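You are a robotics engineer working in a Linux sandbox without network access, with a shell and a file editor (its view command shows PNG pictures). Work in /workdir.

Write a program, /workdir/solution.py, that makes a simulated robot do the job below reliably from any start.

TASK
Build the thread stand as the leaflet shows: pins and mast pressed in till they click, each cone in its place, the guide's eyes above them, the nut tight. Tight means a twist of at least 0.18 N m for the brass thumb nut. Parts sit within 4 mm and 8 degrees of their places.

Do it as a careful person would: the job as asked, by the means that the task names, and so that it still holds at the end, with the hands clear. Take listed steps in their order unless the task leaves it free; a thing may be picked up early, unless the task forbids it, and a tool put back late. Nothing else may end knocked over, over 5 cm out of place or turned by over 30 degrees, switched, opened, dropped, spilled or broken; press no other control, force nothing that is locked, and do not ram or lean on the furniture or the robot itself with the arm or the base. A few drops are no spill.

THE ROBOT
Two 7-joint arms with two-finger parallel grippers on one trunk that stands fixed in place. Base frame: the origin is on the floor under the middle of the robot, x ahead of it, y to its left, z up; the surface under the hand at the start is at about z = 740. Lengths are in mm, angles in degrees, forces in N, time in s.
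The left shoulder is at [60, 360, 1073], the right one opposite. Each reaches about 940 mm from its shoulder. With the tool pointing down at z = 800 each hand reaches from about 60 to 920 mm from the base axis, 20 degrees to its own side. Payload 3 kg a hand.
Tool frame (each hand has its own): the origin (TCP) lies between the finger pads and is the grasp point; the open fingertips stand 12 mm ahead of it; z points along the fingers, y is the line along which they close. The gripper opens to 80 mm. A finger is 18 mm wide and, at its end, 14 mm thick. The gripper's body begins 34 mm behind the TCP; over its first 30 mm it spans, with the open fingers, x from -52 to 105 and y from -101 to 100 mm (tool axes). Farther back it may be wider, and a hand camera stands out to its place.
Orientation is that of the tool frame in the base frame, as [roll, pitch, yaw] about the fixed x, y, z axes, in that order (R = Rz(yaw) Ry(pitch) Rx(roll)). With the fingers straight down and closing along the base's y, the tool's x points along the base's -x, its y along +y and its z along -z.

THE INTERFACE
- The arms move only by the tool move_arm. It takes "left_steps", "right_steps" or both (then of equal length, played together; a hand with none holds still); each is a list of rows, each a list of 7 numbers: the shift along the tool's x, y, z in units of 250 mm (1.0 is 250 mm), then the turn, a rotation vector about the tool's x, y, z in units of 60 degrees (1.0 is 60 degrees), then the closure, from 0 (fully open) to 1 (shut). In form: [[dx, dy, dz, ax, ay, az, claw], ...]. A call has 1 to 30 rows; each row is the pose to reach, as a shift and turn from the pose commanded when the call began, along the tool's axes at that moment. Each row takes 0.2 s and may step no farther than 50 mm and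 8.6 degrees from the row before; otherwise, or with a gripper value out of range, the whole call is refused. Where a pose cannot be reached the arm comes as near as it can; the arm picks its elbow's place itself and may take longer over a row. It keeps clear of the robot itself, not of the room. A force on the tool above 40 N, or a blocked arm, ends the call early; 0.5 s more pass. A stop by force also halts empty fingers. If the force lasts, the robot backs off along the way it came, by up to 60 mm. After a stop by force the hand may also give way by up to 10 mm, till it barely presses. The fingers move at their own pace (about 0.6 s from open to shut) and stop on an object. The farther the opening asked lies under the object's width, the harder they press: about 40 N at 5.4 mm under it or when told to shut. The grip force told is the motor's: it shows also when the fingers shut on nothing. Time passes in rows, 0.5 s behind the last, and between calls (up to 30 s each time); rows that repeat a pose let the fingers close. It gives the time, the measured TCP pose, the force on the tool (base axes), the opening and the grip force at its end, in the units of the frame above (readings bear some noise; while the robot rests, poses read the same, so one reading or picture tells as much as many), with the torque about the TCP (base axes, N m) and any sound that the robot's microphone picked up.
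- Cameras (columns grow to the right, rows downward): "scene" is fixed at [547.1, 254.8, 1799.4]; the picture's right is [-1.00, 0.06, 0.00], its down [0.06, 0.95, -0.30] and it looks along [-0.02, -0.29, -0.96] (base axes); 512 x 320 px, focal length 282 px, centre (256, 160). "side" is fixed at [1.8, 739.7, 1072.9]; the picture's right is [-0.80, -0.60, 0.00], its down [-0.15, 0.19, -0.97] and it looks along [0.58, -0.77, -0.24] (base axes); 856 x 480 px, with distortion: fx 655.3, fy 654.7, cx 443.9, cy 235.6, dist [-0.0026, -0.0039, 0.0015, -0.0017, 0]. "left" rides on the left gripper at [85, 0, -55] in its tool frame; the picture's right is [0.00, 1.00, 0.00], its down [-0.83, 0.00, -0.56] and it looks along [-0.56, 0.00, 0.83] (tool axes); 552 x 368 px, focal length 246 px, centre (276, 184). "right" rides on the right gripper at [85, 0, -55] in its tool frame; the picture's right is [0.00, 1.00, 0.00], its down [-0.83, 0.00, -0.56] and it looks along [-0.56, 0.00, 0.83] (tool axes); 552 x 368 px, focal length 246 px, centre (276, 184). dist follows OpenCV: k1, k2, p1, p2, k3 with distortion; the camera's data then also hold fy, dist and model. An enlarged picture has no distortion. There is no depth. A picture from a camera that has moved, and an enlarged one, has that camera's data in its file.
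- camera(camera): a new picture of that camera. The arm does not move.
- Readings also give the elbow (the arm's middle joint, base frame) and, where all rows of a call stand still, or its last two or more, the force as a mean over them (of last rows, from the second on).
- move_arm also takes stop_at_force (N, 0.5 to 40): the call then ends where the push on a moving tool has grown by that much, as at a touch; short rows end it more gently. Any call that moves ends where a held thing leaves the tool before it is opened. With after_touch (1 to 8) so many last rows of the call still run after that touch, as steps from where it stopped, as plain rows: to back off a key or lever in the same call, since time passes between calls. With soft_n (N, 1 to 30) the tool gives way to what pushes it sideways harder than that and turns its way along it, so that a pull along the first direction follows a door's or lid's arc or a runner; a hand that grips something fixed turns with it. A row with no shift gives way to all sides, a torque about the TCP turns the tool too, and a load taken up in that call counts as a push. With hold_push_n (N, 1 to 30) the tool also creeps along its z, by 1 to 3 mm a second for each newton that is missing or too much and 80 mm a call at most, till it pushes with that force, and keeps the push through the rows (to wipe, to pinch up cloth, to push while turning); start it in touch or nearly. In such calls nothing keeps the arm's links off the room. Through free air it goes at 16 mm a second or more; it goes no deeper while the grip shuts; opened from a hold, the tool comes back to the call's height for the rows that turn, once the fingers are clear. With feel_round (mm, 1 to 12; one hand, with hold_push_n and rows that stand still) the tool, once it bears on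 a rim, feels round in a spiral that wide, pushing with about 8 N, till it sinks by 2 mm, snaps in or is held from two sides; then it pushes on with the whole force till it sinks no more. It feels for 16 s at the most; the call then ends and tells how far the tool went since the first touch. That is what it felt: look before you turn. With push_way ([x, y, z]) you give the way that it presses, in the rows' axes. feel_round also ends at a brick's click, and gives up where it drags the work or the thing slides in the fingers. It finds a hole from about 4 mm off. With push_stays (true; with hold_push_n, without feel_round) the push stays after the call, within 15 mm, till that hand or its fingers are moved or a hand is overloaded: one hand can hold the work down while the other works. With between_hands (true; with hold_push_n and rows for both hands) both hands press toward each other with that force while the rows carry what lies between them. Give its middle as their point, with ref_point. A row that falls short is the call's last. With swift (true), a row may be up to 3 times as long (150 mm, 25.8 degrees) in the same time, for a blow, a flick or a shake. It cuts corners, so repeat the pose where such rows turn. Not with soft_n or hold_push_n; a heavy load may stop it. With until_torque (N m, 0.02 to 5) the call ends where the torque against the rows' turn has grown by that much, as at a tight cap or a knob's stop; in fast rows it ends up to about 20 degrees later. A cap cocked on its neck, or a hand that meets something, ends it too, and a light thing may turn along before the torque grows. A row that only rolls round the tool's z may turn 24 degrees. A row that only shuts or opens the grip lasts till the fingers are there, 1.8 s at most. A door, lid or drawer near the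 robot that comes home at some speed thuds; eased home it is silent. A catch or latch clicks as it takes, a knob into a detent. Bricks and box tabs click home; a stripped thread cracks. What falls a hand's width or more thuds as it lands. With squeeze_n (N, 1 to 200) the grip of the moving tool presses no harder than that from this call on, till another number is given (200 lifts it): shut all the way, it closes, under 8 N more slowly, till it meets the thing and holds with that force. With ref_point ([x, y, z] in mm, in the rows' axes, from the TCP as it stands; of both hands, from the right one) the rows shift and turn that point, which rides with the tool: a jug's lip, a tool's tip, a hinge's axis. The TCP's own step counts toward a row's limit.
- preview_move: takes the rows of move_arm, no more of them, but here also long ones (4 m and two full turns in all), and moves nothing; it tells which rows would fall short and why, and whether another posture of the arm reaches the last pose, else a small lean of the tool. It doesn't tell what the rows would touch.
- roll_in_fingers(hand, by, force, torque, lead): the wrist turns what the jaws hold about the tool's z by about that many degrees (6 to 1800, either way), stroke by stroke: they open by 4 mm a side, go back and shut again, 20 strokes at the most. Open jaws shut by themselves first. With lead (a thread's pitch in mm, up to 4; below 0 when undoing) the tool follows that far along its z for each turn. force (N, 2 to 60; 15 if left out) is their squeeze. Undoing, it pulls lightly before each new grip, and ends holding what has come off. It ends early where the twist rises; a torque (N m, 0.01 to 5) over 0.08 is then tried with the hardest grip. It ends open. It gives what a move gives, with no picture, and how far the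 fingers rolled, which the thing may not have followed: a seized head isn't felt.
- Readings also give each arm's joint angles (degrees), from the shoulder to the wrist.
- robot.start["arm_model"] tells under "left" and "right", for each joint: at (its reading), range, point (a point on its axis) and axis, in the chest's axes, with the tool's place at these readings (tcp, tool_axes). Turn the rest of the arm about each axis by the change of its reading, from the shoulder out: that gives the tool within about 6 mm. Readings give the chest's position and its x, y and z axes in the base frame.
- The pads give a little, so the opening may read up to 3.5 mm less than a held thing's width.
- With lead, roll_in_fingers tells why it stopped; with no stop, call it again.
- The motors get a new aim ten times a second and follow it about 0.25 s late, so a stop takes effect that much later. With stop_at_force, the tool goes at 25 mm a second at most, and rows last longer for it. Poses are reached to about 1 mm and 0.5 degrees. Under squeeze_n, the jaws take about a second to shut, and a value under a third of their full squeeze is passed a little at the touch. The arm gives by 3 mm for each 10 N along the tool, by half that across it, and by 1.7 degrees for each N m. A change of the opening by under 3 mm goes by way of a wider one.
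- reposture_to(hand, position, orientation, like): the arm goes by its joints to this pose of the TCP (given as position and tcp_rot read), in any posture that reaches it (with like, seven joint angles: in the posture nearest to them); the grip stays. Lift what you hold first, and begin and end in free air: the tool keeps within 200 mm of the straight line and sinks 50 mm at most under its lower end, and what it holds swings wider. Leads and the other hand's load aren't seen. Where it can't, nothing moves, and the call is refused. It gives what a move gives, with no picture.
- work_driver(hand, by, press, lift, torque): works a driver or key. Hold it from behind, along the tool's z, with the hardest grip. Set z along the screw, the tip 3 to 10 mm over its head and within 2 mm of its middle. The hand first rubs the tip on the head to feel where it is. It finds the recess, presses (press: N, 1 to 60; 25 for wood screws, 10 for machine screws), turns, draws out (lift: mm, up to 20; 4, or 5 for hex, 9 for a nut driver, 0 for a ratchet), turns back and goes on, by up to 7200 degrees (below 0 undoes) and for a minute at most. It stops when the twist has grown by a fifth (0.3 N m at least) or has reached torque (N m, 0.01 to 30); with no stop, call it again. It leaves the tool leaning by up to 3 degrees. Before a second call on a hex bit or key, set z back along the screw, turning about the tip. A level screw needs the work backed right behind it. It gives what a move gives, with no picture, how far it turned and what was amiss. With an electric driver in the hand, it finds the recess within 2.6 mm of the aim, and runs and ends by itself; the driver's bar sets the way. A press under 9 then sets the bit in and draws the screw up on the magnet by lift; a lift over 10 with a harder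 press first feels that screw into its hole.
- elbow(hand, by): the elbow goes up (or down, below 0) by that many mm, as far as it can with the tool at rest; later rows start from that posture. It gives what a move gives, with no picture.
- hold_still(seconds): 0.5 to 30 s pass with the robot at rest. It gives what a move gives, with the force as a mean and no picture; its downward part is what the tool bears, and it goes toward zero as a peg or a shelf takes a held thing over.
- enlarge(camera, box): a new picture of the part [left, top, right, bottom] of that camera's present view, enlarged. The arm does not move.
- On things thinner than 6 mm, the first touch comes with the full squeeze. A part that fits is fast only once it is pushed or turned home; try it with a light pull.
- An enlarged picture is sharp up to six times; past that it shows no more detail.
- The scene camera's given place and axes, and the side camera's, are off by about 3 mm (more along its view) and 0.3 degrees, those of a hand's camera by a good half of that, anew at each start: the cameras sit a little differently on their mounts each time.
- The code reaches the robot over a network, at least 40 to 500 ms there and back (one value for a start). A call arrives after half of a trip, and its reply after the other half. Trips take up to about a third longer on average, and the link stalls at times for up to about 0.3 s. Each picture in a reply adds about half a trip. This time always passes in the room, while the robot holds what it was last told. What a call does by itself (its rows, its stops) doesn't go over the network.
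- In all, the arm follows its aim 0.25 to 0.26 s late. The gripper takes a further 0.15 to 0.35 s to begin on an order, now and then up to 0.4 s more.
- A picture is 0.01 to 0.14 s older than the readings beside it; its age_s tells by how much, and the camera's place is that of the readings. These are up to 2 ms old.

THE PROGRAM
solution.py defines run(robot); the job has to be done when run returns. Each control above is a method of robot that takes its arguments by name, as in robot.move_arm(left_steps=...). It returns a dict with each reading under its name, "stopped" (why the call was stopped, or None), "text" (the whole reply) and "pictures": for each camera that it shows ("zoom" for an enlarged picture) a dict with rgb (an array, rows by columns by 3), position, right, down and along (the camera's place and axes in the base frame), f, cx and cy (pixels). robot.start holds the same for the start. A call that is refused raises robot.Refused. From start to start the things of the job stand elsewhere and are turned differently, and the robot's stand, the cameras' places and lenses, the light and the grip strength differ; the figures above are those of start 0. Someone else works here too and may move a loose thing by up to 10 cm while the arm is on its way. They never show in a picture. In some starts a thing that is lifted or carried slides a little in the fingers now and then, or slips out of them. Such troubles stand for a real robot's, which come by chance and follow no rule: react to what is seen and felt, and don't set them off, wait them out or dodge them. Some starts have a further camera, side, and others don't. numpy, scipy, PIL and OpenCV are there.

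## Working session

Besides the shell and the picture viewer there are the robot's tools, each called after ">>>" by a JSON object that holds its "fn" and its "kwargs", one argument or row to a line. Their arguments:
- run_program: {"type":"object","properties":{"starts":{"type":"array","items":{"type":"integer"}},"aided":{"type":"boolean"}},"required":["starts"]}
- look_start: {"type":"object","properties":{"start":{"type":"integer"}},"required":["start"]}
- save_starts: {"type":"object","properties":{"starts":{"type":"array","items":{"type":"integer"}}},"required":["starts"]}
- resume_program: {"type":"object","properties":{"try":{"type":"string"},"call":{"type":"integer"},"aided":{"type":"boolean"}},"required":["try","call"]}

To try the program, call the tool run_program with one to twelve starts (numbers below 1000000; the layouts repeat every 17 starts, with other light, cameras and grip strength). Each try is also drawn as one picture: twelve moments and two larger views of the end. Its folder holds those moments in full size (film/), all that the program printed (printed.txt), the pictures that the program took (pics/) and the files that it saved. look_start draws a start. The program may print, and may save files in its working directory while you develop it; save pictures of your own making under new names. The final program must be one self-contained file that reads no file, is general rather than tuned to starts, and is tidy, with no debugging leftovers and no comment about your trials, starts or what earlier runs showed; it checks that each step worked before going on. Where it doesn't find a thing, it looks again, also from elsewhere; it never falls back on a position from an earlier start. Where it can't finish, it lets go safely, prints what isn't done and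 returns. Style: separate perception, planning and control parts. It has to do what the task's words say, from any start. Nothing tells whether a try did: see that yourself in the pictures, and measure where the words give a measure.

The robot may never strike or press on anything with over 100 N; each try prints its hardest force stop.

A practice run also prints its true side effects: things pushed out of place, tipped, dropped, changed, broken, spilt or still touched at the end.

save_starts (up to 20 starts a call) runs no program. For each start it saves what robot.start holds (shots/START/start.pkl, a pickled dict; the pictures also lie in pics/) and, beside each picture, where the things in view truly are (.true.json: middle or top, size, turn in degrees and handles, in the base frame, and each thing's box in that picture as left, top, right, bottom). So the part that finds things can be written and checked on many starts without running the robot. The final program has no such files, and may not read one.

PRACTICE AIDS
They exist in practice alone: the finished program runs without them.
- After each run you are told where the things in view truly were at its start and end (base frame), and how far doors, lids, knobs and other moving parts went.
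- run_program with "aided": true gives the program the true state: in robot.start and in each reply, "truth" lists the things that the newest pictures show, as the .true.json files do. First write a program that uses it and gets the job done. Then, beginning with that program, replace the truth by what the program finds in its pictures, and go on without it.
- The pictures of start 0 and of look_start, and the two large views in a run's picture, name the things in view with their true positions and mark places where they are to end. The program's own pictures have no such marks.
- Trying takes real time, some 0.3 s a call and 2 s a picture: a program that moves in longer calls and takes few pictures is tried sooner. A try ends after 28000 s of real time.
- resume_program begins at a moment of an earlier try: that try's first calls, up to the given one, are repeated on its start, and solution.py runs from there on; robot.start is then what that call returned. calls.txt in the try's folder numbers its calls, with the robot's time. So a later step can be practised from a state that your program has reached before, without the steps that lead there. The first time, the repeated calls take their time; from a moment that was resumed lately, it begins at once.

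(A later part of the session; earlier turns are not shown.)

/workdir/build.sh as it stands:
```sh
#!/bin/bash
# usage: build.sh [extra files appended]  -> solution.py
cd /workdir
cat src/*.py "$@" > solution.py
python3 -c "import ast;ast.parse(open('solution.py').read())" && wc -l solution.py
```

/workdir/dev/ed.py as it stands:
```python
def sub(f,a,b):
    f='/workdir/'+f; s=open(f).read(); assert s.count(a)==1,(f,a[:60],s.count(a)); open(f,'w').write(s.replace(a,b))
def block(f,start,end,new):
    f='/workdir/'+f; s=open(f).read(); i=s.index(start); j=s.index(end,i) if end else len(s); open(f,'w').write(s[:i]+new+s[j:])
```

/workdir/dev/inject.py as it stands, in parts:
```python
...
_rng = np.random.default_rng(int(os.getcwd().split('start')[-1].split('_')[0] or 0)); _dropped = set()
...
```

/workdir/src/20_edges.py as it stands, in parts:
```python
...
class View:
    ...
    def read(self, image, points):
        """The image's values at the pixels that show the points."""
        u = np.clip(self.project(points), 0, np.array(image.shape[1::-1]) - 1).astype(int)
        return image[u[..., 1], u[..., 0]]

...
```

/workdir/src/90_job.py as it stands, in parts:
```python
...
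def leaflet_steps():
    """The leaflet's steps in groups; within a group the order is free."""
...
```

```bash
cd /workdir; ./build.sh dev/debug.py; rm -rf backup/src_038; cp -r src backup/src_038
```

```text
2882 solution.py
```

>>> {"fn": "run_program", "kwargs": {
  "starts": [204,205,206,207]
}}

```text
start 204: the program ran to its end; ended at 1177 s after 486 calls; force stops 0; side effects: none; picture: runs/038_start204/film.png
truly, at the start (base frame, mm): thread stand base middle [573.0, -50.0, 771.0], turned -90.0 degrees; grey cone disc middle [386.0, 294.0, 753.0], turned -179.0 degrees; white cone insert middle [573.0, -229.0, 768.0], turned 165.0 degrees; red thread cone middle [362.0, -257.0, 800.0], turned -15.0 degrees; grey cone disc middle [578.0, 150.0, 753.0], turned 165.0 degrees; white cone insert middle [390.0, -473.0, 759.0], turned -90.0 degrees; yellow thread cone middle [760.0, 20.0, 788.0], turned -153.0 degrees; grey cone disc middle [497.0, 358.0, 744.0], turned 72.0 degrees; white cone insert middle [346.0, -358.0, 768.0], turned 33.0 degrees; blue thread cone middle [622.0, -364.0, 800.0], turned 178.0 degrees; thread guide middle [413.0, -115.0, 754.0], turned -90.0 degrees; steel spool pin middle [648.0, 260.0, 804.0], turned -90.0 degrees; steel spool pin middle [648.0, 220.0, 804.0], turned -90.0 degrees; steel spool pin middle [648.0, 180.0, 804.0], turned -90.0 degrees; square mast middle [378.0, 144.0, 769.0], turned 115.0 degrees; brass thumb nut middle [321.0, -122.0, 752.0], turned 124.0 degrees
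truly, at the end (base frame, mm): thread stand base middle [573.0, -50.0, 771.0], turned -90.0 degrees; grey cone disc middle [551.0, -50.0, 783.0], turned -45.0 degrees; white cone insert middle [551.0, 30.0, 806.0], turned 152.0 degrees; red thread cone middle [552.0, 30.0, 838.0], turned 15.0 degrees; grey cone disc middle [552.0, 30.0, 783.0], turned 105.0 degrees; white cone insert middle [550.0, -129.0, 806.0], turned -115.0 degrees; yellow thread cone middle [553.0, -51.0, 838.0], turned -15.0 degrees; grey cone disc middle [551.0, -130.0, 783.0], turned -168.0 degrees; white cone insert middle [551.0, -50.0, 806.0], turned -117.0 degrees; blue thread cone middle [549.0, -129.0, 838.0], turned -139.0 degrees; thread guide middle [585.0, -50.0, 1032.0], turned -89.0 degrees; steel spool pin middle [550.0, -130.0, 817.0], turned -166.0 degrees; steel spool pin middle [552.0, -50.0, 817.0], turned 164.0 degrees; steel spool pin middle [551.0, 30.0, 818.0], turned -150.0 degrees; square mast middle [615.0, -50.0, 908.0], turned 91.0 degrees; brass thumb nut middle [615.0, -50.0, 1044.0], turned -67.0 degrees
the blue cone is not where it was; trying again
The thread stand is built.

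start 205: the program ran to its end; ended at 1309 s after 563 calls; force stops 0; side effects: none; picture: runs/038_start205/film.png
truly, at the start (base frame, mm): thread stand base middle [606.0, 78.0, 771.0], turned 95.0 degrees; grey cone disc middle [658.0, 436.0, 749.0], turned -3.0 degrees; white cone insert middle [559.0, -113.0, 768.0], turned -80.0 degrees; red thread cone middle [617.0, -400.0, 763.0], turned -159.0 degrees; grey cone disc middle [533.0, 268.0, 753.0], turned 29.0 degrees; white cone insert middle [455.0, -340.0, 753.0], turned -165.0 degrees; yellow thread cone middle [578.0, -189.0, 800.0], turned 138.0 degrees; grey cone disc middle [421.0, 477.0, 744.0], turned 144.0 degrees; white cone insert middle [757.0, -206.0, 759.0], turned 32.0 degrees; blue thread cone middle [374.0, -309.0, 800.0], turned -120.0 degrees; thread guide middle [384.0, -36.0, 754.0], turned -118.0 degrees; steel spool pin middle [648.0, 360.0, 804.0], turned -90.0 degrees; steel spool pin middle [648.0, 320.0, 804.0], turned -90.0 degrees; steel spool pin middle [648.0, 280.0, 804.0], turned -90.0 degrees; square mast middle [378.0, 244.0, 769.0], turned 127.0 degrees; brass thumb nut middle [538.0, -317.0, 752.0], turned 152.0 degrees
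truly, at the end (base frame, mm): thread stand base middle [606.0, 78.0, 771.0], turned 95.0 degrees; grey cone disc middle [621.0, 160.0, 783.0], turned -69.0 degrees; white cone insert middle [636.0, 0.0, 806.0], turned 135.0 degrees; red thread cone middle [636.0, 0.0, 838.0], turned -69.0 degrees; grey cone disc middle [636.0, 0.0, 783.0], turned 109.0 degrees; white cone insert middle [621.0, 160.0, 806.0], turned -157.0 degrees; yellow thread cone middle [630.0, 79.0, 838.0], turned 173.0 degrees; grey cone disc middle [629.0, 80.0, 783.0], turned -94.0 degrees; white cone insert middle [629.0, 80.0, 806.0], turned 87.0 degrees; blue thread cone middle [621.0, 161.0, 838.0], turned 51.0 degrees; thread guide middle [594.0, 77.0, 1032.0], turned 95.0 degrees; steel spool pin middle [621.0, 160.0, 817.0], turned -144.0 degrees; steel spool pin middle [628.0, 80.0, 817.0], turned 156.0 degrees; steel spool pin middle [636.0, 0.0, 817.0], turned -174.0 degrees; square mast middle [564.0, 74.0, 908.0], turned 96.0 degrees; brass thumb nut middle [564.0, 74.0, 1044.0], turned 129.0 degrees
the nut slipped out of the fingers; trying again
The thread stand is built.

start 206: the program ran to its end; ended at 1298 s after 508 calls; force stops 0; side effects: none; picture: runs/038_start206/film.png
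truly, at the start (base frame, mm): thread stand base middle [593.0, -21.0, 771.0], turned 92.0 degrees; grey cone disc middle [497.0, 392.0, 744.0], turned -83.0 degrees; white cone insert middle [466.0, -33.0, 768.0], turned -154.0 degrees; red thread cone middle [366.0, -217.0, 800.0], turned -167.0 degrees; grey cone disc middle [509.0, 292.0, 753.0], turned 88.0 degrees; white cone insert middle [282.0, -226.0, 768.0], turned -80.0 degrees; yellow thread cone middle [728.0, -206.0, 763.0], turned 96.0 degrees; grey cone disc middle [412.0, 347.0, 753.0], turned 61.0 degrees; white cone insert middle [316.0, -391.0, 753.0], turned 161.0 degrees; blue thread cone middle [473.0, -442.0, 763.0], turned 169.0 degrees; thread guide middle [363.0, -65.0, 754.0], turned -90.0 degrees; steel spool pin middle [598.0, 310.0, 804.0], turned -90.0 degrees; steel spool pin middle [598.0, 270.0, 804.0], turned -90.0 degrees; steel spool pin middle [598.0, 230.0, 804.0], turned -90.0 degrees; square mast middle [328.0, 194.0, 769.0], turned 134.0 degrees; brass thumb nut middle [449.0, 70.0, 756.0], turned -49.0 degrees
truly, at the end (base frame, mm): thread stand base middle [593.0, -21.0, 771.0], turned 92.0 degrees; grey cone disc middle [613.0, 59.0, 783.0], turned -73.0 degrees; white cone insert middle [617.0, -100.0, 806.0], turned -152.0 degrees; red thread cone middle [617.0, -100.0, 838.0], turned 135.0 degrees; grey cone disc middle [617.0, -100.0, 783.0], turned 61.0 degrees; white cone insert middle [614.0, -21.0, 806.0], turned 10.0 degrees; yellow thread cone middle [613.0, -22.0, 838.0], turned -16.0 degrees; grey cone disc middle [615.0, -21.0, 783.0], turned -88.0 degrees; white cone insert middle [613.0, 59.0, 806.0], turned -18.0 degrees; blue thread cone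 middle [613.0, 59.0, 838.0], turned -73.0 degrees; thread guide middle [581.0, -21.0, 1032.0], turned 91.0 degrees; steel spool pin middle [614.0, 59.0, 817.0], turned -147.0 degrees; steel spool pin middle [614.0, -21.0, 817.0], turned 166.0 degrees; steel spool pin middle [617.0, -100.0, 817.0], turned -43.0 degrees; square mast middle [551.0, -22.0, 908.0], turned 92.0 degrees; brass thumb nut middle [551.0, -22.0, 1044.0], turned -94.0 degrees
The thread stand is built.

start 207: the program ran to its end; ended at 1261 s after 537 calls; force stops 1, the hardest at 40 N; side effects: none; picture: runs/038_start207/film.png
truly, at the start (base frame, mm): thread stand base middle [549.0, 121.0, 771.0], turned 89.0 degrees; grey cone disc middle [442.0, 548.0, 744.0], turned 11.0 degrees; white cone insert middle [615.0, -246.0, 768.0], turned -180.0 degrees; red thread cone middle [548.0, -124.0, 800.0], turned -118.0 degrees; grey cone disc middle [526.0, 300.0, 753.0], turned -12.0 degrees; white cone insert middle [396.0, -206.0, 768.0], turned -134.0 degrees; yellow thread cone middle [381.0, -77.0, 800.0], turned 91.0 degrees; grey cone disc middle [550.0, 425.0, 753.0], turned -133.0 degrees; white cone insert middle [659.0, -93.0, 768.0], turned -19.0 degrees; blue thread cone middle [683.0, 51.0, 800.0], turned 171.0 degrees; thread guide middle [399.0, 78.0, 754.0], turned -93.0 degrees; steel spool pin middle [648.0, 410.0, 804.0], turned -90.0 degrees; steel spool pin middle [648.0, 370.0, 804.0], turned -90.0 degrees; steel spool pin middle [648.0, 330.0, 804.0], turned -90.0 degrees; square mast middle [378.0, 294.0, 769.0], turned 110.0 degrees; brass thumb nut middle [419.0, -289.0, 747.0], turned -66.0 degrees
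truly, at the end (base frame, mm): thread stand base middle [549.0, 121.0, 771.0], turned 89.0 degrees; grey cone disc middle [573.0, 201.0, 783.0], turned -21.0 degrees; white cone insert middle [573.0, 201.0, 806.0], turned 149.0 degrees; red thread cone middle [569.0, 41.0, 838.0], turned -105.0 degrees; grey cone disc middle [570.0, 41.0, 783.0], turned 61.0 degrees; white cone insert middle [571.0, 121.0, 806.0], turned 75.0 degrees; yellow thread cone middle [571.0, 121.0, 838.0], turned 90.0 degrees; grey cone disc middle [571.0, 120.0, 783.0], turned 104.0 degrees; white cone insert middle [570.0, 41.0, 806.0], turned -34.0 degrees; blue thread cone middle [572.0, 201.0, 838.0], turned -70.0 degrees; thread guide middle [537.0, 122.0, 1032.0], turned 89.0 degrees; steel spool pin middle [572.0, 201.0, 817.0], turned -151.0 degrees; steel spool pin middle [571.0, 121.0, 817.0], turned 149.0 degrees; steel spool pin middle [569.0, 41.0, 817.0], turned 164.0 degrees; square mast middle [507.0, 122.0, 908.0], turned 180.0 degrees; brass thumb nut middle [507.0, 122.0, 1044.0], turned -31.0 degrees
the mast slipped out of the fingers; trying again
the mast is not where it was; trying again
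The thread stand is built.
```

```bash
cd /workdir; n=$(grep -a -n "STEP mast" runs/038_start207/log.txt | head -1 | cut -d: -f1); tail -n +$n runs/038_start207/log.txt | cut -c1-215 | head -90
```

```text
STEP mast call 375 cpu 182
PLAN mast [378. 295. 769.] seat right cost 1.07 pitch 70 h 171 op 26 slide 0 out [0. 0. 0.] pick y 180 place z [ 0.01  0.94 -0.34] 1s
  c376 t677 l move 12  [378.9, 538.4, 1122.2] F [-0.2, 0.0, -0.9] op 55.2 g0 ey 328  
  c377 t681 r move 16  [379.2, 264.5, 827.4] F [0.1, -0.5, 0.9] op 26.1 g0 ey -155  
f052 part mast r 0.57 seen 0.48 at [378.03 434.82 768.92] d [-0.28 -1.06 -0.06] [-0. -0.  0.] sd [0.5 3.4 0.7] tilt 90.1 
  c379 t682 r move 3  [377.8, 262.9, 818.1] F [0.6, -0.7, -0.1] op 26.1 g0 ey -148  
  c380 t685 r move 6 {'stop_at_force': 6.0} [377.4, 263.8, 774.6] F [-0.7, -1.1, -0.7] op 26.1 g0 ey -138  
  c381 t686 r move 2  [377.9, 263.8, 772.3] F [0.7, -0.8, -1.1] op 26.1 g0 ey -133  
  c382 t687 r move 1  [377.7, 264.0, 772.4] F [-0.4, 0.1, 0.7] op 11.3 g32 ey -133  
  c383 t688 r move 3 {'stop_at_force': 12} [378.5, 263.8, 787.1] F [0.8, 0.8, -0.9] op 11.3 g32 ey -135  
  c384 t689 r move 3  [378.0, 263.5, 826.6] F [0.3, 0.6, -1.2] op 11.3 g32 ey -151  
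  c385 t692 r move 24  [378.6, 262.7, 1048.4] F [0.2, -0.4, 0.3] op 0.0 g23 ey -216 stopped in row 8 (right hand): the held thing left the tool; the commanded pose is now the measured one 
PRINT the mast slipped out of the fingers; trying again
  c386 t694 r move 5 {'stop_at_force': 15} [378.3, 263.4, 1087.6] F [0.6, -0.2, 0.0] op 0.0 g23 ey -227  
  c387 t696 r move 1  [378.2, 263.3, 1087.7] F [-0.4, -0.4, -0.1] op 26.1 g0 ey -227  
  c388 t698 r move 10  [380.4, -89.6, 1105.4] F [0.1, 1.3, -1.0] op 26.1 g0 ey -379  
  c389 t699 r repo 0  [379.2, -134.6, 1107.1] F [0.1, 0.0, -0.5] op 26.1 g0 ey -363  
  c390 t701 r move 7  [378.7, -399.8, 1122.5] F [0.2, -0.4, -0.6] op 26.1 g0 ey -329  
  c391 t705 l move 17  [378.8, 358.2, 1077.6] F [-1.1, -0.1, -0.2] op 55.2 g0 ey 377  
  c393 t710 l move 17  [313.2, 291.6, 1112.0] F [0.2, -0.9, 0.8] op 55.2 g0 ey 311  
  c394 t711 l repo 0  [313.9, 292.3, 1077.3] F [0.1, 0.5, -0.2] op 55.2 g0 ey 338  
  c396 t713 l move 7  [335.4, 270.3, 1111.7] F [0.8, 0.1, 0.6] op 55.2 g0 ey 317  
  c397 t714 l repo 0  [340.0, 266.0, 1112.3] F [0.3, 0.2, -0.5] op 55.2 g0 ey 338  
  c398 t716 l move 6  [361.6, 244.7, 1112.5] F [0.5, 0.1, 0.1] op 55.2 g0 ey 318  
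  c399 t717 l repo 0  [365.7, 239.6, 1112.4] F [-0.1, 0.5, -0.2] op 55.2 g0 ey 338  
  c400 t718 l move 5  [378.4, 227.2, 1077.1] F [-0.6, -0.1, -0.2] op 55.2 g0 ey 324  
STOCK 3 (array([379.03579086, 292.2821441 , 748.98489026]),) ['mast']
  c402 t749 l move 18  [388.3, 301.8, 958.4] F [-0.9, 1.4, 0.2] op 55.2 g0 ey 352  
  c404 t755 l move 24  [500.6, 300.4, 1009.9] F [0.1, -0.8, -0.6] op 55.2 g0 ey 373  
  c405 t756 l move 7  [528.2, 301.4, 1023.6] F [-0.1, 0.2, -0.1] op 55.2 g0 ey 376  
f053 EXAM mast True 2 r 0.68->0.59 [409. 301. 754.] -> [409.9 300.6 755.5] tilt 90 
FOUND mast 0.59 [409.88 300.58 755.5 ] tilt 90 head 178.4  28s
STEP mast call 406 cpu 214
PLAN mast [410. 301. 755.] push right cost 0.00 pitch 0.0 h 239 op 0 slide 0.0 out [-7. 30.  0.] pick y -168  4s
  c407 t768 l move 28  [380.2, 539.6, 1118.5] F [0.5, -0.2, 0.5] op 55.2 g0 ey 317  
  c408 t772 r move 15  [425.2, 121.6, 912.5] F [-0.2, -0.6, -0.3] op 0.2 g25 ey -242  
  c409 t773 r repo 0  [428.6, 161.8, 897.1] F [-0.2, 0.1, 0.1] op 0.2 g25 ey -204  
  c410 t775 r move 4  [431.2, 202.5, 818.4] F [0.3, 0.0, -0.1] op 0.2 g25 ey -162  
f055 part mast r 0.32 seen 0.45 at [418.16 441.88 759.59] d [-0.62  0.4  -0.05] [ 1.5  0.9 -1.1] sd [0.8 1.8 1.1] tilt 91.7 
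  c412 t776 r move 3  [429.2, 201.0, 808.8] F [0.3, -0.7, -0.2] op 0.2 g25 ey -165  
  c413 t778 r move 6 {'stop_at_force': 6.0} [429.4, 201.6, 765.2] F [0.5, -0.5, -0.5] op 0.2 g25 ey -155  
  c414 t779 r move 2  [429.2, 202.4, 764.4] F [-0.5, 0.4, 0.6] op 0.2 g25 ey -153  
  c415 t780 r move 2  [429.0, 201.9, 763.9] F [-0.2, 0.3, -0.2] op 0.2 g25 ey -154  
  c416 t782 r move 6 {'stop_at_force': 8} [423.6, 232.4, 764.4] F [-0.1, -0.2, -0.8] op 0.2 g25 ey -138  
  c417 t783 r move 1  [424.7, 228.9, 763.9] F [-0.7, -0.2, 0.6] op 0.2 g25 ey -140  
PRINT the mast is not where it was; trying again
  c418 t785 r move 5 {'stop_at_force': 15} [424.2, 227.7, 803.4] F [0.0, 0.3, 0.1] op 0.2 g25 ey -149  
  c419 t786 r move 1  [424.1, 227.9, 803.7] F [-0.2, -0.5, -0.1] op 0.2 g25 ey -149  
  c420 t789 r move 13  [393.9, -188.5, 1041.2] F [-0.2, 0.5, 0.3] op 0.2 g25 ey -378  
  c421 t790 r repo 0  [391.7, -232.7, 1056.5] F [0.0, -0.3, 0.0] op 0.2 g25 ey -353  
  c422 t792 r move 5  [380.7, -399.0, 1121.7] F [0.2, -1.3, 0.3] op 0.2 g25 ey -332  
  c423 t796 l move 14  [385.8, 376.8, 1023.9] F [0.2, 0.5, 0.7] op 55.2 g0 ey 341  
  c425 t799 l move 14  [355.1, 331.4, 1025.0] F [0.0, -0.3, -0.6] op 55.2 g0 ey 315  
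  c427 t801 l move 6  [365.3, 315.7, 1025.2] F [-0.1, 0.1, -0.2] op 55.2 g0 ey 299  
  c428 t802 l repo 0  [368.4, 311.9, 1024.7] F [-0.1, 0.1, 0.4] op 55.2 g0 ey 330  
  c429 t804 l move 9  [386.5, 286.6, 1023.7] F [0.9, 0.0, 0.9] op 55.2 g0 ey 317  
STOCK 3 (array([402.57123675, 331.24228842, 748.98489026]),) ['mast']
  c432 t840 l move 24  [492.0, 373.7, 1082.2] F [0.2, 0.6, 0.2] op 55.2 g0 ey 379  
  c433 t843 l move 10  [533.1, 407.8, 1103.4] F [-0.2, -0.2, -0.2] op 55.2 g0 ey 388  
f056 EXAM mast True 2 r 0.70->0.67 [407. 302. 756.] -> [406.9 301.4 753.7] tilt 90 
FOUND mast 0.67 [406.92 301.42 753.72] tilt 90 head -173.9  32s
STEP mast call 434 cpu 251
PLAN mast [407. 301. 754.] seat right cost 1.35 pitch 90 h 205 op 26 slide 0 out [0. 0. 0.] pick y 177 place z [0.01 1.   0.  ] 0s
  c435 t848 r move 15  [399.2, 118.9, 927.4] F [1.0, -0.1, -0.3] op 26.0 g0 ey -249  
  c436 t850 r repo 0  [400.8, 157.9, 910.5] F [0.9, 0.2, -0.9] op 26.0 g0 ey -215  
  c437 t851 r move 5  [402.6, 236.5, 819.4] F [0.4, -0.8, -0.8] op 26.0 g0 ey -148  
f058 part mast r 0.62 seen 0.88 at [414.27 442.1  755.07] d [-0.75 -0.34 -0.12] [-0.1  0.  -0. ] sd [0.5 0.6 0.7] tilt 90.0 
  c439 t852 r move 3  [402.8, 237.7, 807.9] F [-0.2, 0.1, 1.0] op 26.0 g0 ey -143  
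  c440 t855 r move 6 {'stop_at_force': 6.0} [402.7, 238.4, 765.6] F [-0.1, -0.1, 0.3] op 26.0 g0 ey -131  
  c441 t856 r move 2  [402.6, 238.1, 765.3] F [1.0, 1.4, 2.7] op 25.8 g0 ey -131  
  c442 t856 r move 2  [402.5, 238.2, 765.4] F [1.7, 0.6, 6.6] op 25.8 g0 ey -133  
  c443 t857 r move 2  [402.5, 238.2, 765.3] F [1.1, 1.5, 9.9] op 25.9 g0 ey -132  
  c444 t858 r move 1  [399.7, 238.4, 765.6] F [-1.1, -0.4, 1.2] op 11.3 g32 ey -132 stopped in row 1 (right hand): the force on the tool passed its limit at 40 N (the readings are from after the stop); the commanded
  c445 t860 r move 3 {'stop_at_force': 12} [399.9, 238.4, 780.2] F [-0.1, -0.9, -1.4] op 11.2 g32 ey -138  
  c446 t861 r move 3  [399.6, 238.4, 820.5] F [-0.2, -0.1, -0.1] op 11.2 g32 ey -147  
  c447 t868 l move 22  [380.2, 540.7, 1120.1] F [0.1, 0.3, 0.8] op 55.2 g0 ey 332  
  c448 t874 r move 24  [376.7, 205.9, 1074.7] F [-0.1, 0.3, -0.4] op 11.2 g32 ey -249  
  c449 t879 r move 23  [509.0, 111.9, 1012.6] F [-0.5, -0.9, -0.5] op 11.2 g32 ey -300  
  c450 t884 l move 18  [538.7, 296.3, 884.5] F [0.4, -0.7, 0.4] op 55.2 g0 ey 341  
  c452 t890 l move 22  [318.6, 61.6, 1023.4] F [-0.8, 0.5, 0.8] op 55.2 g0 ey 332  
  c453 t891 l repo 0  [304.8, 48.5, 1024.2] F [-0.6, -0.1, 0.2] op 55.2 g0 ey 351  
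  c454 t892 l move 2  [305.1, 46.5, 985.0] F [0.6, 0.6, -0.3] op 55.2 g0 ey 341  
f059 load mast r 0.49 seen 0.27 at [510.01 123.43 808.65] d [0.22 0.61 1.1 ] [ 0.  -0.1 -0.1] sd [0.6 2.  0.7] tilt 0.4 
f059 load base r 0.43 seen 0.29 at [549.18 122.18 748.39] d [-0.36  1.11  0.02] [-0.1  0.1  0.8] sd [1.  1.2 0.7] tilt 0.3 
  c456 t893 r move 1  [507.6, 111.8, 1013.1] F [-0.1, 0.9, 0.1] op 11.2 g32 ey -296  
  c457 t894 r move 2  [508.7, 112.4, 1005.9] F [-0.3, -1.3, -0.4] op 11.2 g32 ey -292  
  c458 t900 l move 24  [536.8, 298.1, 884.6] F [-0.4, 0.2, 0.2] op 55.2 g0 ey 333  
  c460 t907 l move 23  [264.6, 34.1, 989.6] F [0.6, -0.4, 0.3] op 55.2 g0 ey 344  
  c461 t908 l repo 0  [264.1, 33.6, 956.0] F [-0.8, -0.8, 0.1] op 55.2 g0 ey 342  
  c462 t909 l move 2  [264.9, 34.3, 922.9] F [0.4, 0.0, 0.1] op 55.2 g0 ey 322  
```

```bash
cd /workdir; grep -a -n "passed its limit" runs/038_start*/log.txt | cut -c1-200; grep -a -E "PLAN|FOUND|PRINT|STOCK|EXAM|DROP" runs/038_start205/log.txt | tail -12 | cut -c1-170;  grep -a -E "PLAN|FOUND|PRINT|STOCK|EXAM|DROP" runs/038_start204/log.txt | grep -a -A6 -B1 "not where" | cut -c1-170
```

```text
runs/038_start207/log.txt:474:  c444 t858 r move 1  [399.7, 238.4, 765.6] F [-1.1, -0.4, 1.2] op 11.3 g32 ey -132 stopped in row 1 (right hand): the force on the tool passed its limit at 40 N (the rea
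PLAN guide [385. -36. 754.] seat left cost 0.38 pitch 0.0 h 14 op 28 slide 0 out [0. 0. 0.] pick y -118 place z [-0.01 -0.   -1.  ] 1s
PRINT guide: done
PLAN nut [ 539. -318.  752.] seat right cost 0.59 pitch 0 h 16 op 42 slide 0 out [0. 0. 0.] pick y 5 place z [-0.01 -0.   -1.  ] 0s
PRINT the nut slipped out of the fingers; trying again
STOCK 3 (array([555.88935206, -65.15536205, 748.9714725 ]),) ['nut']
f061 EXAM nut True 2 r 0.65->0.53 [496.  46. 756.] -> [495.8  46.3 755.6] tilt 180 
FOUND nut 0.53 [495.83  46.33 755.58] tilt 180 head -180.0  6s
PLAN nut [496.  46. 756.] detour right cost 1.41 pitch -133 h -2 op 42 slide 0 out [0. 0. 0.] pick y -90 place z [-0.33  0.33 -0.88] 1s
PLAN nut [398.  81. 763.] detour right cost 1.09 pitch -43 h 14 op 42 slide 0 out [0. 0. 0.] pick y -135 place z [-0.33  0.33 -0.88] 1s
PLAN nut [399.  80. 756.] seat right cost 0.39 pitch 0 h 16 op 42 slide 0 out [0. 0. 0.] pick y 149 place z [-0.01 -0.   -1.  ] 0s
PRINT nut: done
PRINT The thread stand is built.
PLAN blue cone [ 622. -364.  800.] seat right cost 0.07 pitch 0 h 82 op 57 slide 0 out [0. 0. 0.] pick y 90 place z [ 0. -0. -1.] 3s
PRINT the blue cone is not where it was; trying again
STOCK 3 (array([ 622.26436559, -364.46063417,  749.03547747]),) ['blue cone']
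f047 EXAM blue cone True 2 r 0.69->0.64 [ 557. -343.  800.] -> [ 557.1 -342.6  799.9] tilt 0 
FOUND blue cone 0.64 [ 557.14 -342.58  799.86] tilt 0 head -0.0  6s
PLAN blue cone [ 557. -343.  800.] seat right cost 0.11 pitch 0 h 82 op 57 slide 0 out [0. 0. 0.] pick y 90 place z [ 0. -0. -1.] 3s
PRINT blue cone: done
PLAN mast [378. 145. 769.] seat right cost 0.64 pitch 90 h 170 op 26 slide 0 out [0. 0. 0.] pick y 180 place z [ 0.  1. -0.] 1s
```

```bash
cd /workdir; cat dev/inject.py; grep -a -h -c "crack" runs/03[3-8]*/log.txt | tr '\n' ' '; grep -a -h -E "until_torque|roll" runs/03[58]*/log.txt | sed -E 's/\[[^]]*\]//g' | cut -c1-150 | awk '{$1="";$2="";print}' | sed -E 's/ey -?[0-9]+//' | cut -c1-130 | head -50
```

```text
# ---- practice only: let go of parts on the way, to exercise the recovery ----
_rng = np.random.default_rng(int(os.getcwd().split('start')[-1].split('_')[0] or 0)); _dropped = set()
_chosen = {t for g in leaflet_steps() for t in ([s.title for s in _rng.permutation(g)][:2 if g[0].kind == 'pin' else 1]) if len(g) > 1 or _rng.random() < .8}
_cruise = Hand.cruise
def _cruise2(self, route):
    job = _S['job']; title = _S.get('title')
    if not (self.load and isinstance(job.handling, Fitting) and title in _chosen - _dropped): return _cruise(self, route)
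    _dropped.add(title); P = np.array([T[:3, 3] for T in route.poses]); n = len(P)
    s = np.cumsum(np.r_[0, np.linalg.norm(np.diff(P, axis=0), axis=1)]); k = int(np.searchsorted(s, _rng.uniform(0, min(s[-1], 330)))) + 1
    stop = _cruise(self, Route(route.clearance, route.poses[:k], route.postures[:k]))
    L('DROP', title, k, n, self.load.thing.middle); name = self.load.thing.kind.name
    self.load, self.asked_opening = None, min(self.opening + 7, 80)
    self.play(line(self.T, route.poses[min(k, n - 1)], 10)); job.PATIENCE += 1
    raise Slipped(f"(practice) let go of the {name}")
Hand.cruise = _cruise2
_adv3 = Job.advance
def _advance3(self, step, failed):
    _S['title'] = step.title; return _adv3(self, step, failed)
Job.advance = _advance3
_build = Job.build
def _build2(self):
    groups = self.groups
    for group in groups:
        done = {s.title for g in groups for s in g if s.thing} | {''}
        part = [s for s in group if s.host in done]; self.PATIENCE = 5 - len(part)
        class Only(list):
            def __iter__(me): return iter([part]) if sys._getframe(1).f_code.co_name == 'build' else list.__iter__(me)
        self.groups = Only(groups)
        try: _build(self)
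        except Trouble as t:
            print('SKIPPING:', t)
            if self.handling and self.handling.hand.load: self.free(self.handling)
        self.groups = groups
Job.build = _build2
0 0 0 0 0 0 0 0 0 0 0 0 0 0   r roll 0 {'by': 1800, 'force': 15, 'torque': 0.2, 'lead': 1} F op 42.7 g0  fingers rolled: 960.0 | strokes: 6
  r roll 0 {'by': 1800, 'force': 15, 'torque': 0.2, 'lead': 1} F op 41.9 g0  fingers rolled: 900.0 | strokes: 6
  r roll 0 {'by': 1800, 'force': 15, 'torque': 0.2, 'lead': 1} F op 41.9 g0  the twist at the wrist rose to the torque asked for f
  r move 30 {'until_torque': 0.3} F op 26.4 g29  stopped in row 3 (right hand): the torque grew by the amount asked; the commanded
  r roll 0 {'by': 1800, 'force': 15, 'torque': 0.2, 'lead': 1} F op 42.7 g0  fingers rolled: 1000.0 | strokes: 7
  r roll 0 {'by': 1800, 'force': 15, 'torque': 0.2, 'lead': 1} F op 41.8 g0  fingers rolled: 900.0 | strokes: 6
  r roll 0 {'by': 1800, 'force': 15, 'torque': 0.2, 'lead': 1} F op 42.3 g0  the twist at the wrist rose to the torque asked for f
  r move 30 {'until_torque': 0.3} F op 26.9 g23  stopped in row 4 (right hand): the torque grew by the amount asked; the commanded
  r roll 0 {'by': 1800, 'force': 15, 'torque': 0.2, 'lead': 1} F op 42.8 g0  fingers rolled: 960.0 | strokes: 6
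  r roll 0 {'by': 1800, 'force': 15, 'torque': 0.2, 'lead': 1} F op 41.7 g0  fingers rolled: 900.0 | strokes: 6
  r roll 0 {'by': 1800, 'force': 15, 'torque': 0.2, 'lead': 1} F op 42.0 g0  fingers rolled: 724.0 | strokes: 8
  r roll 0 {'by': 1800, 'force': 15, 'torque': 0.2, 'lead': 1} F op 41.9 g0  fingers rolled: 366.0 | strokes: 9
  r move 30 {'until_torque': 0.3} F op 26.5 g44  stopped in row 6 (right hand): the torque grew by the amount asked; the commanded
  r roll 0 {'by': 1800, 'force': 15, 'torque': 0.2, 'lead': 1} F op 42.9 g0  fingers rolled: 970.0 | strokes: 6
  r roll 0 {'by': 1800, 'force': 15, 'torque': 0.2, 'lead': 1} F op 41.7 g0  fingers rolled: 900.0 | strokes: 6
  r roll 0 {'by': 1800, 'force': 15, 'torque': 0.2, 'lead': 1} F op 41.4 g0  the twist at the wrist rose to the torque asked for f
  r move 30 {'until_torque': 0.3} F op 26.5 g27  stopped in row 7 (right hand): the torque grew by the amount asked; the commanded
  l roll 0 {'by': 1800, 'force': 15, 'torque': 0.2, 'lead': 1} F op 42.0 g0  fingers rolled: 1140.0 | strokes: 7
  l roll 0 {'by': 1800, 'force': 15, 'torque': 0.2, 'lead': 1} F op 42.0 g0  fingers rolled: 900.0 | strokes: 6
  l roll 0 {'by': 1800, 'force': 15, 'torque': 0.2, 'lead': 1} F op 42.2 g0  the twist at the wrist rose to the torque asked for f
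  l move 30 {'until_torque': 0.3} F op 26.5 g36  stopped in row 5 (left hand): the torque grew by the amount asked; the commanded 
  r roll 0 {'by': 1800, 'force': 15, 'torque': 0.2, 'lead': 1} F op 43.1 g0  fingers rolled: 970.0 | strokes: 6
  r roll 0 {'by': 1800, 'force': 15, 'torque': 0.2, 'lead': 1} F op 42.8 g0  fingers rolled: 890.0 | strokes: 6
  r roll 0 {'by': 1800, 'force': 15, 'torque': 0.2, 'lead': 1} F op 41.9 g0  fingers rolled: 479.0 | strokes: 7
  r roll 0 {'by': 1800, 'force': 15, 'torque': 0.2, 'lead': 1} F op 41.9 g0  the twist at the wrist rose to the torque asked for f
  r move 30 {'until_torque': 0.3} F op 26.1 g38  stopped in row 4 (right hand): the torque grew by the amount asked; the commanded
  r roll 0 {'by': 1800, 'force': 15, 'torque': 0.2, 'lead': 1} F op 41.8 g0  fingers rolled: 960.0 | strokes: 6
  r roll 0 {'by': 1800, 'force': 15, 'torque': 0.2, 'lead': 1} F op 41.8 g0  fingers rolled: 900.0 | strokes: 6
  r roll 0 {'by': 1800, 'force': 15, 'torque': 0.2, 'lead': 1} F op 42.4 g0  the twist at the wrist rose to the torque asked for f
  r move 30 {'until_torque': 0.3} F op 26.9 g34  stopped in row 3 (right hand): the torque grew by the amount asked; the commanded
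  r roll 0 {'by': 1800, 'force': 15, 'torque': 0.2, 'lead': 1} F op 42.6 g0  fingers rolled: 950.0 | strokes: 6
  r roll 0 {'by': 1800, 'force': 15, 'torque': 0.2, 'lead': 1} F op 41.6 g0  fingers rolled: 900.0 | strokes: 6
  r roll 0 {'by': 1800, 'force': 15, 'torque': 0.2, 'lead': 1} F op 41.7 g0  fingers rolled: 579.0 | strokes: 7
  r roll 0 {'by': 1800, 'force': 15, 'torque': 0.2, 'lead': 1} F op 42.3 g0  the twist at the wrist rose to the torque asked for f
  r move 30 {'until_torque': 0.3} F op 26.8 g33  stopped in row 3 (right hand): the torque grew by the amount asked; the commanded
```

```bash
cd /workdir; python3 - <<'E'
exec(open('dev/ed.py').read())
f='dev/inject.py'
sub(f,"_chosen = {t for g in leaflet_steps() for t in ([s.title for s in _rng.permutation(g)][:2 if g[0].kind == 'pin' else 1]) if len(g) > 1 or _rng.random() < .8}",
"_chosen = {t for g in leaflet_steps()[3:] for t in ([s.title for s in _rng.permutation(g)][:1])}")
sub(f,"except Trouble as t:","except (Trouble, Lost) as t:")
sub(f,"_rng.uniform(0, min(s[-1], 330))","_rng.uniform(min(s[-1], 450) / 3, min(s[-1], 450))")
E
./build.sh dev/debug.py dev/inject.py
```

```text
2918 solution.py
```

>>> {"fn": "run_program", "kwargs": {
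  "starts": [208,209,210,214],
  "aided": true
}}

```text
start 208: the program ran to its end; ended at 3636 s after 1396 calls; force stops 0; side effects: cs guide on the floor; picture: runs/039_start208/film.png
truly, at the start (base frame, mm): thread stand base middle [523.0, 100.0, 771.0], turned -90.0 degrees; grey cone disc middle [417.0, 289.0, 753.0], turned 32.0 degrees; white cone insert middle [259.0, 68.0, 763.0], turned 61.0 degrees; red thread cone middle [416.0, -170.0, 800.0], turned -105.0 degrees; grey cone disc middle [580.0, 547.0, 744.0], turned -140.0 degrees; white cone insert middle [657.0, -276.0, 763.0], turned -89.0 degrees; yellow thread cone middle [639.0, -29.0, 800.0], turned -74.0 degrees; grey cone disc middle [376.0, 469.0, 751.0], turned 47.0 degrees; white cone insert middle [379.0, -276.0, 763.0], turned 78.0 degrees; blue thread cone middle [497.0, -114.0, 800.0], turned 9.0 degrees; thread guide middle [362.0, 35.0, 754.0], turned -90.0 degrees; steel spool pin middle [598.0, 410.0, 804.0], turned -90.0 degrees; steel spool pin middle [598.0, 370.0, 804.0], turned -90.0 degrees; steel spool pin middle [598.0, 330.0, 804.0], turned -90.0 degrees; square mast middle [328.0, 294.0, 769.0], turned 118.0 degrees; brass thumb nut middle [271.0, 148.0, 752.0], turned 103.0 degrees
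truly, at the end (base frame, mm): thread stand base middle [523.0, 100.0, 771.0], turned -90.0 degrees; grey cone disc middle [501.0, 180.0, 783.0], turned -1.0 degrees; white cone insert middle [501.0, 181.0, 806.0], turned 103.0 degrees; red thread cone middle [501.0, 181.0, 838.0], turned -94.0 degrees; grey cone disc middle [501.0, 100.0, 783.0], turned 72.0 degrees; white cone insert middle [501.0, 100.0, 806.0], turned -60.0 degrees; yellow thread cone middle [502.0, 100.0, 838.0], turned -48.0 degrees; grey cone disc middle [501.0, 20.0, 783.0], turned -138.0 degrees; white cone insert middle [500.0, 20.0, 806.0], turned 49.0 degrees; blue thread cone middle [499.0, 20.0, 838.0], turned 12.0 degrees; thread guide middle [361.0, 308.0, 5.0], turned 138.0 degrees; steel spool pin middle [500.0, 20.0, 818.0], turned -147.0 degrees; steel spool pin middle [501.0, 100.0, 818.0], turned 152.0 degrees; steel spool pin middle [501.0, 181.0, 817.0], turned -45.0 degrees; square mast middle [565.0, 100.0, 908.0], turned -90.0 degrees; brass thumb nut middle [565.0, 100.0, 1044.0], turned 176.0 degrees
(practice) let go of the red cone; trying again
(practice) let go of the mast; trying again
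(practice) let go of the guide; trying again
looking for the guide
looking for the guide
looking for the guide
looking for the guide
looking for the guide
the guide is not where it was; trying again
looking for the guide
looking for the guide
looking for the guide
looking for the guide
looking for the guide
SKIPPING: the guide is nowhere to be found
(practice) let go of the nut; trying again
Not done: guide.

start 209: the program ran to its end; ended at 1281 s after 599 calls; force stops 0; side effects: none; picture: runs/039_start209/film.png
truly, at the start (base frame, mm): thread stand base middle [573.0, 0.0, 771.0], turned -90.0 degrees; grey cone disc middle [837.0, 245.0, 744.0], turned -132.0 degrees; white cone insert middle [623.0, -354.0, 768.0], turned 173.0 degrees; red thread cone middle [686.0, -116.0, 800.0], turned 73.0 degrees; grey cone disc middle [657.0, 393.0, 744.0], turned 9.0 degrees; white cone insert middle [472.0, 92.0, 768.0], turned -55.0 degrees; yellow thread cone middle [474.0, -243.0, 800.0], turned 78.0 degrees; grey cone disc middle [714.0, 157.0, 750.0], turned -74.0 degrees; white cone insert middle [565.0, -180.0, 768.0], turned 5.0 degrees; blue thread cone middle [793.0, -311.0, 763.0], turned 103.0 degrees; thread guide middle [380.0, -108.0, 754.0], turned 35.0 degrees; steel spool pin middle [648.0, 310.0, 804.0], turned -90.0 degrees; steel spool pin middle [648.0, 270.0, 804.0], turned -90.0 degrees; steel spool pin middle [648.0, 230.0, 804.0], turned -90.0 degrees; square mast middle [378.0, 194.0, 769.0], turned 119.0 degrees; brass thumb nut middle [508.0, -432.0, 747.0], turned 83.0 degrees
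truly, at the end (base frame, mm): thread stand base middle [573.0, 0.0, 771.0], turned -90.0 degrees; grey cone disc middle [551.0, 81.0, 783.0], turned 120.0 degrees; white cone insert middle [552.0, -80.0, 806.0], turned -127.0 degrees; red thread cone middle [551.0, 80.0, 838.0], turned 103.0 degrees; grey cone disc middle [552.0, 0.0, 783.0], turned -95.0 degrees; white cone insert middle [550.0, 80.0, 806.0], turned -10.0 degrees; yellow thread cone middle [552.0, 1.0, 838.0], turned 33.0 degrees; grey cone disc middle [552.0, -80.0, 783.0], turned -60.0 degrees; white cone insert middle [552.0, 0.0, 806.0], turned -25.0 degrees; blue thread cone middle [553.0, -80.0, 838.0], turned 32.0 degrees; thread guide middle [585.0, 0.0, 1032.0], turned -90.0 degrees; steel spool pin middle [552.0, -80.0, 817.0], turned -166.0 degrees; steel spool pin middle [552.0, 0.0, 817.0], turned 150.0 degrees; steel spool pin middle [551.0, 80.0, 817.0], turned -151.0 degrees; square mast middle [615.0, 1.0, 908.0], turned 0.0 degrees; brass thumb nut middle [615.0, 1.0, 1044.0], turned 78.0 degrees
(practice) let go of the blue cone; trying again
(practice) let go of the mast; trying again
(practice) let go of the guide; trying again
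(practice) let go of the nut; trying again
The thread stand is built.

start 210: the program ran to its end; ended at 2995 s after 1065 calls; force stops 0; side effects: cs mast on the floor; picture: runs/039_start210/film.png
truly, at the start (base frame, mm): thread stand base middle [612.0, 77.0, 771.0], turned 106.0 degrees; grey cone disc middle [597.0, 489.0, 744.0], turned 127.0 degrees; white cone insert middle [523.0, -121.0, 768.0], turned -45.0 degrees; red thread cone middle [335.0, -237.0, 800.0], turned 176.0 degrees; grey cone disc middle [727.0, 357.0, 744.0], turned 0.0 degrees; white cone insert middle [527.0, -332.0, 759.0], turned -75.0 degrees; yellow thread cone middle [638.0, -110.0, 800.0], turned -90.0 degrees; grey cone disc middle [762.0, 464.0, 744.0], turned 75.0 degrees; white cone insert middle [440.0, -136.0, 768.0], turned -74.0 degrees; blue thread cone middle [662.0, -212.0, 800.0], turned -54.0 degrees; thread guide middle [412.0, 35.0, 754.0], turned -90.0 degrees; steel spool pin middle [648.0, 410.0, 804.0], turned -90.0 degrees; steel spool pin middle [648.0, 370.0, 804.0], turned -90.0 degrees; steel spool pin middle [648.0, 330.0, 804.0], turned -90.0 degrees; square mast middle [378.0, 294.0, 769.0], turned 125.0 degrees; brass thumb nut middle [332.0, -61.0, 756.0], turned 111.0 degrees
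truly, at the end (base frame, mm): thread stand base middle [612.0, 77.0, 771.0], turned 106.0 degrees; grey cone disc middle [611.0, 159.0, 783.0], turned 105.0 degrees; white cone insert middle [655.0, 7.0, 806.0], turned 1.0 degrees; red thread cone middle [656.0, 7.0, 838.0], turned 72.0 degrees; grey cone disc middle [656.0, 6.0, 783.0], turned 121.0 degrees; white cone insert middle [611.0, 160.0, 806.0], turned 123.0 degrees; yellow thread cone middle [633.0, 83.0, 838.0], turned -73.0 degrees; grey cone disc middle [633.0, 84.0, 783.0], turned 62.0 degrees; white cone insert middle [633.0, 84.0, 806.0], turned -163.0 degrees; blue thread cone middle [611.0, 160.0, 838.0], turned 155.0 degrees; thread guide middle [412.0, 35.0, 754.0], turned -90.0 degrees; steel spool pin middle [611.0, 160.0, 817.0], turned -133.0 degrees; steel spool pin middle [633.0, 84.0, 817.0], turned 166.0 degrees; steel spool pin middle [656.0, 7.0, 817.0], turned 167.0 degrees; square mast middle [495.0, 201.0, 29.0], turned 0.0 degrees; brass thumb nut middle [332.0, -61.0, 756.0], turned 111.0 degrees
the disc does not go in; trying again
(practice) let go of the blue cone; trying again
(practice) let go of the mast; trying again
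there is no way to take the mast; trying again
looking for the mast
there is no way to take the mast; trying again
the mast is not where it was; trying again
there is no way to take the mast; trying again
looking for the mast
there is no way to take the mast; trying again
there is no way to take the mast; trying again
SKIPPING: the mast is not where it was
the mast is not where it was; trying again
Giving up: AttributeError("'NoneType' object has no attribute 'kind'")
Not done: mast, guide, nut.

start 214: the program ran to its end; ended at 1932 s after 721 calls; force stops 1, the hardest at 40 N; side effects: none; picture: runs/039_start214/film.png
truly, at the start (base frame, mm): thread stand base middle [673.0, 100.0, 771.0], turned -90.0 degrees; grey cone disc middle [822.0, 387.0, 749.0], turned -51.0 degrees; white cone insert middle [544.0, -122.0, 768.0], turned -105.0 degrees; red thread cone middle [640.0, -108.0, 800.0], turned -100.0 degrees; grey cone disc middle [793.0, 44.0, 753.0], turned -136.0 degrees; white cone insert middle [817.0, -101.0, 763.0], turned 148.0 degrees; yellow thread cone middle [506.0, -285.0, 791.0], turned -71.0 degrees; grey cone disc middle [485.0, 462.0, 752.0], turned -158.0 degrees; white cone insert middle [834.0, -193.0, 759.0], turned -84.0 degrees; blue thread cone middle [733.0, -76.0, 800.0], turned 91.0 degrees; thread guide middle [514.0, 46.0, 754.0], turned 87.0 degrees; steel spool pin middle [748.0, 410.0, 804.0], turned -90.0 degrees; steel spool pin middle [748.0, 370.0, 804.0], turned -90.0 degrees; steel spool pin middle [748.0, 330.0, 804.0], turned -90.0 degrees; square mast middle [478.0, 294.0, 769.0], turned 120.0 degrees; brass thumb nut middle [422.0, -51.0, 752.0], turned -87.0 degrees
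truly, at the end (base frame, mm): thread stand base middle [673.0, 100.0, 771.0], turned -90.0 degrees; grey cone disc middle [652.0, 21.0, 783.0], turned 0.0 degrees; white cone insert middle [651.0, 181.0, 806.0], turned -118.0 degrees; red thread cone middle [651.0, 182.0, 838.0], turned -135.0 degrees; grey cone disc middle [651.0, 181.0, 783.0], turned 74.0 degrees; white cone insert middle [652.0, 21.0, 806.0], turned -107.0 degrees; yellow thread cone middle [653.0, 101.0, 838.0], turned 108.0 degrees; grey cone disc middle [652.0, 100.0, 783.0], turned 68.0 degrees; white cone insert middle [652.0, 101.0, 806.0], turned -55.0 degrees; blue thread cone middle [652.0, 20.0, 838.0], turned 135.0 degrees; thread guide middle [514.0, 46.0, 754.0], turned 87.0 degrees; steel spool pin middle [651.0, 21.0, 817.0], turned -150.0 degrees; steel spool pin middle [653.0, 100.0, 817.0], turned 149.0 degrees; steel spool pin middle [651.0, 181.0, 817.0], turned -180.0 degrees; square mast middle [781.0, 157.0, 755.0], turned 2.0 degrees; brass thumb nut middle [422.0, -51.0, 752.0], turned -87.0 degrees
the disc slipped out of the fingers; trying again
the fingers met something at the insert; trying again
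the insert slipped out of the fingers; trying again
(practice) let go of the red cone; trying again
(practice) let go of the mast; trying again
the mast is not where it was; trying again
the mast is not where it was; trying again
the mast is not where it was; trying again
the mast is not where it was; trying again
the mast is not where it was; trying again
the mast is not where it was; trying again
SKIPPING: the mast is not where it was
the mast is not where it was; trying again
Giving up: AttributeError("'NoneType' object has no attribute 'kind'")
Not done: mast, guide, nut.
```

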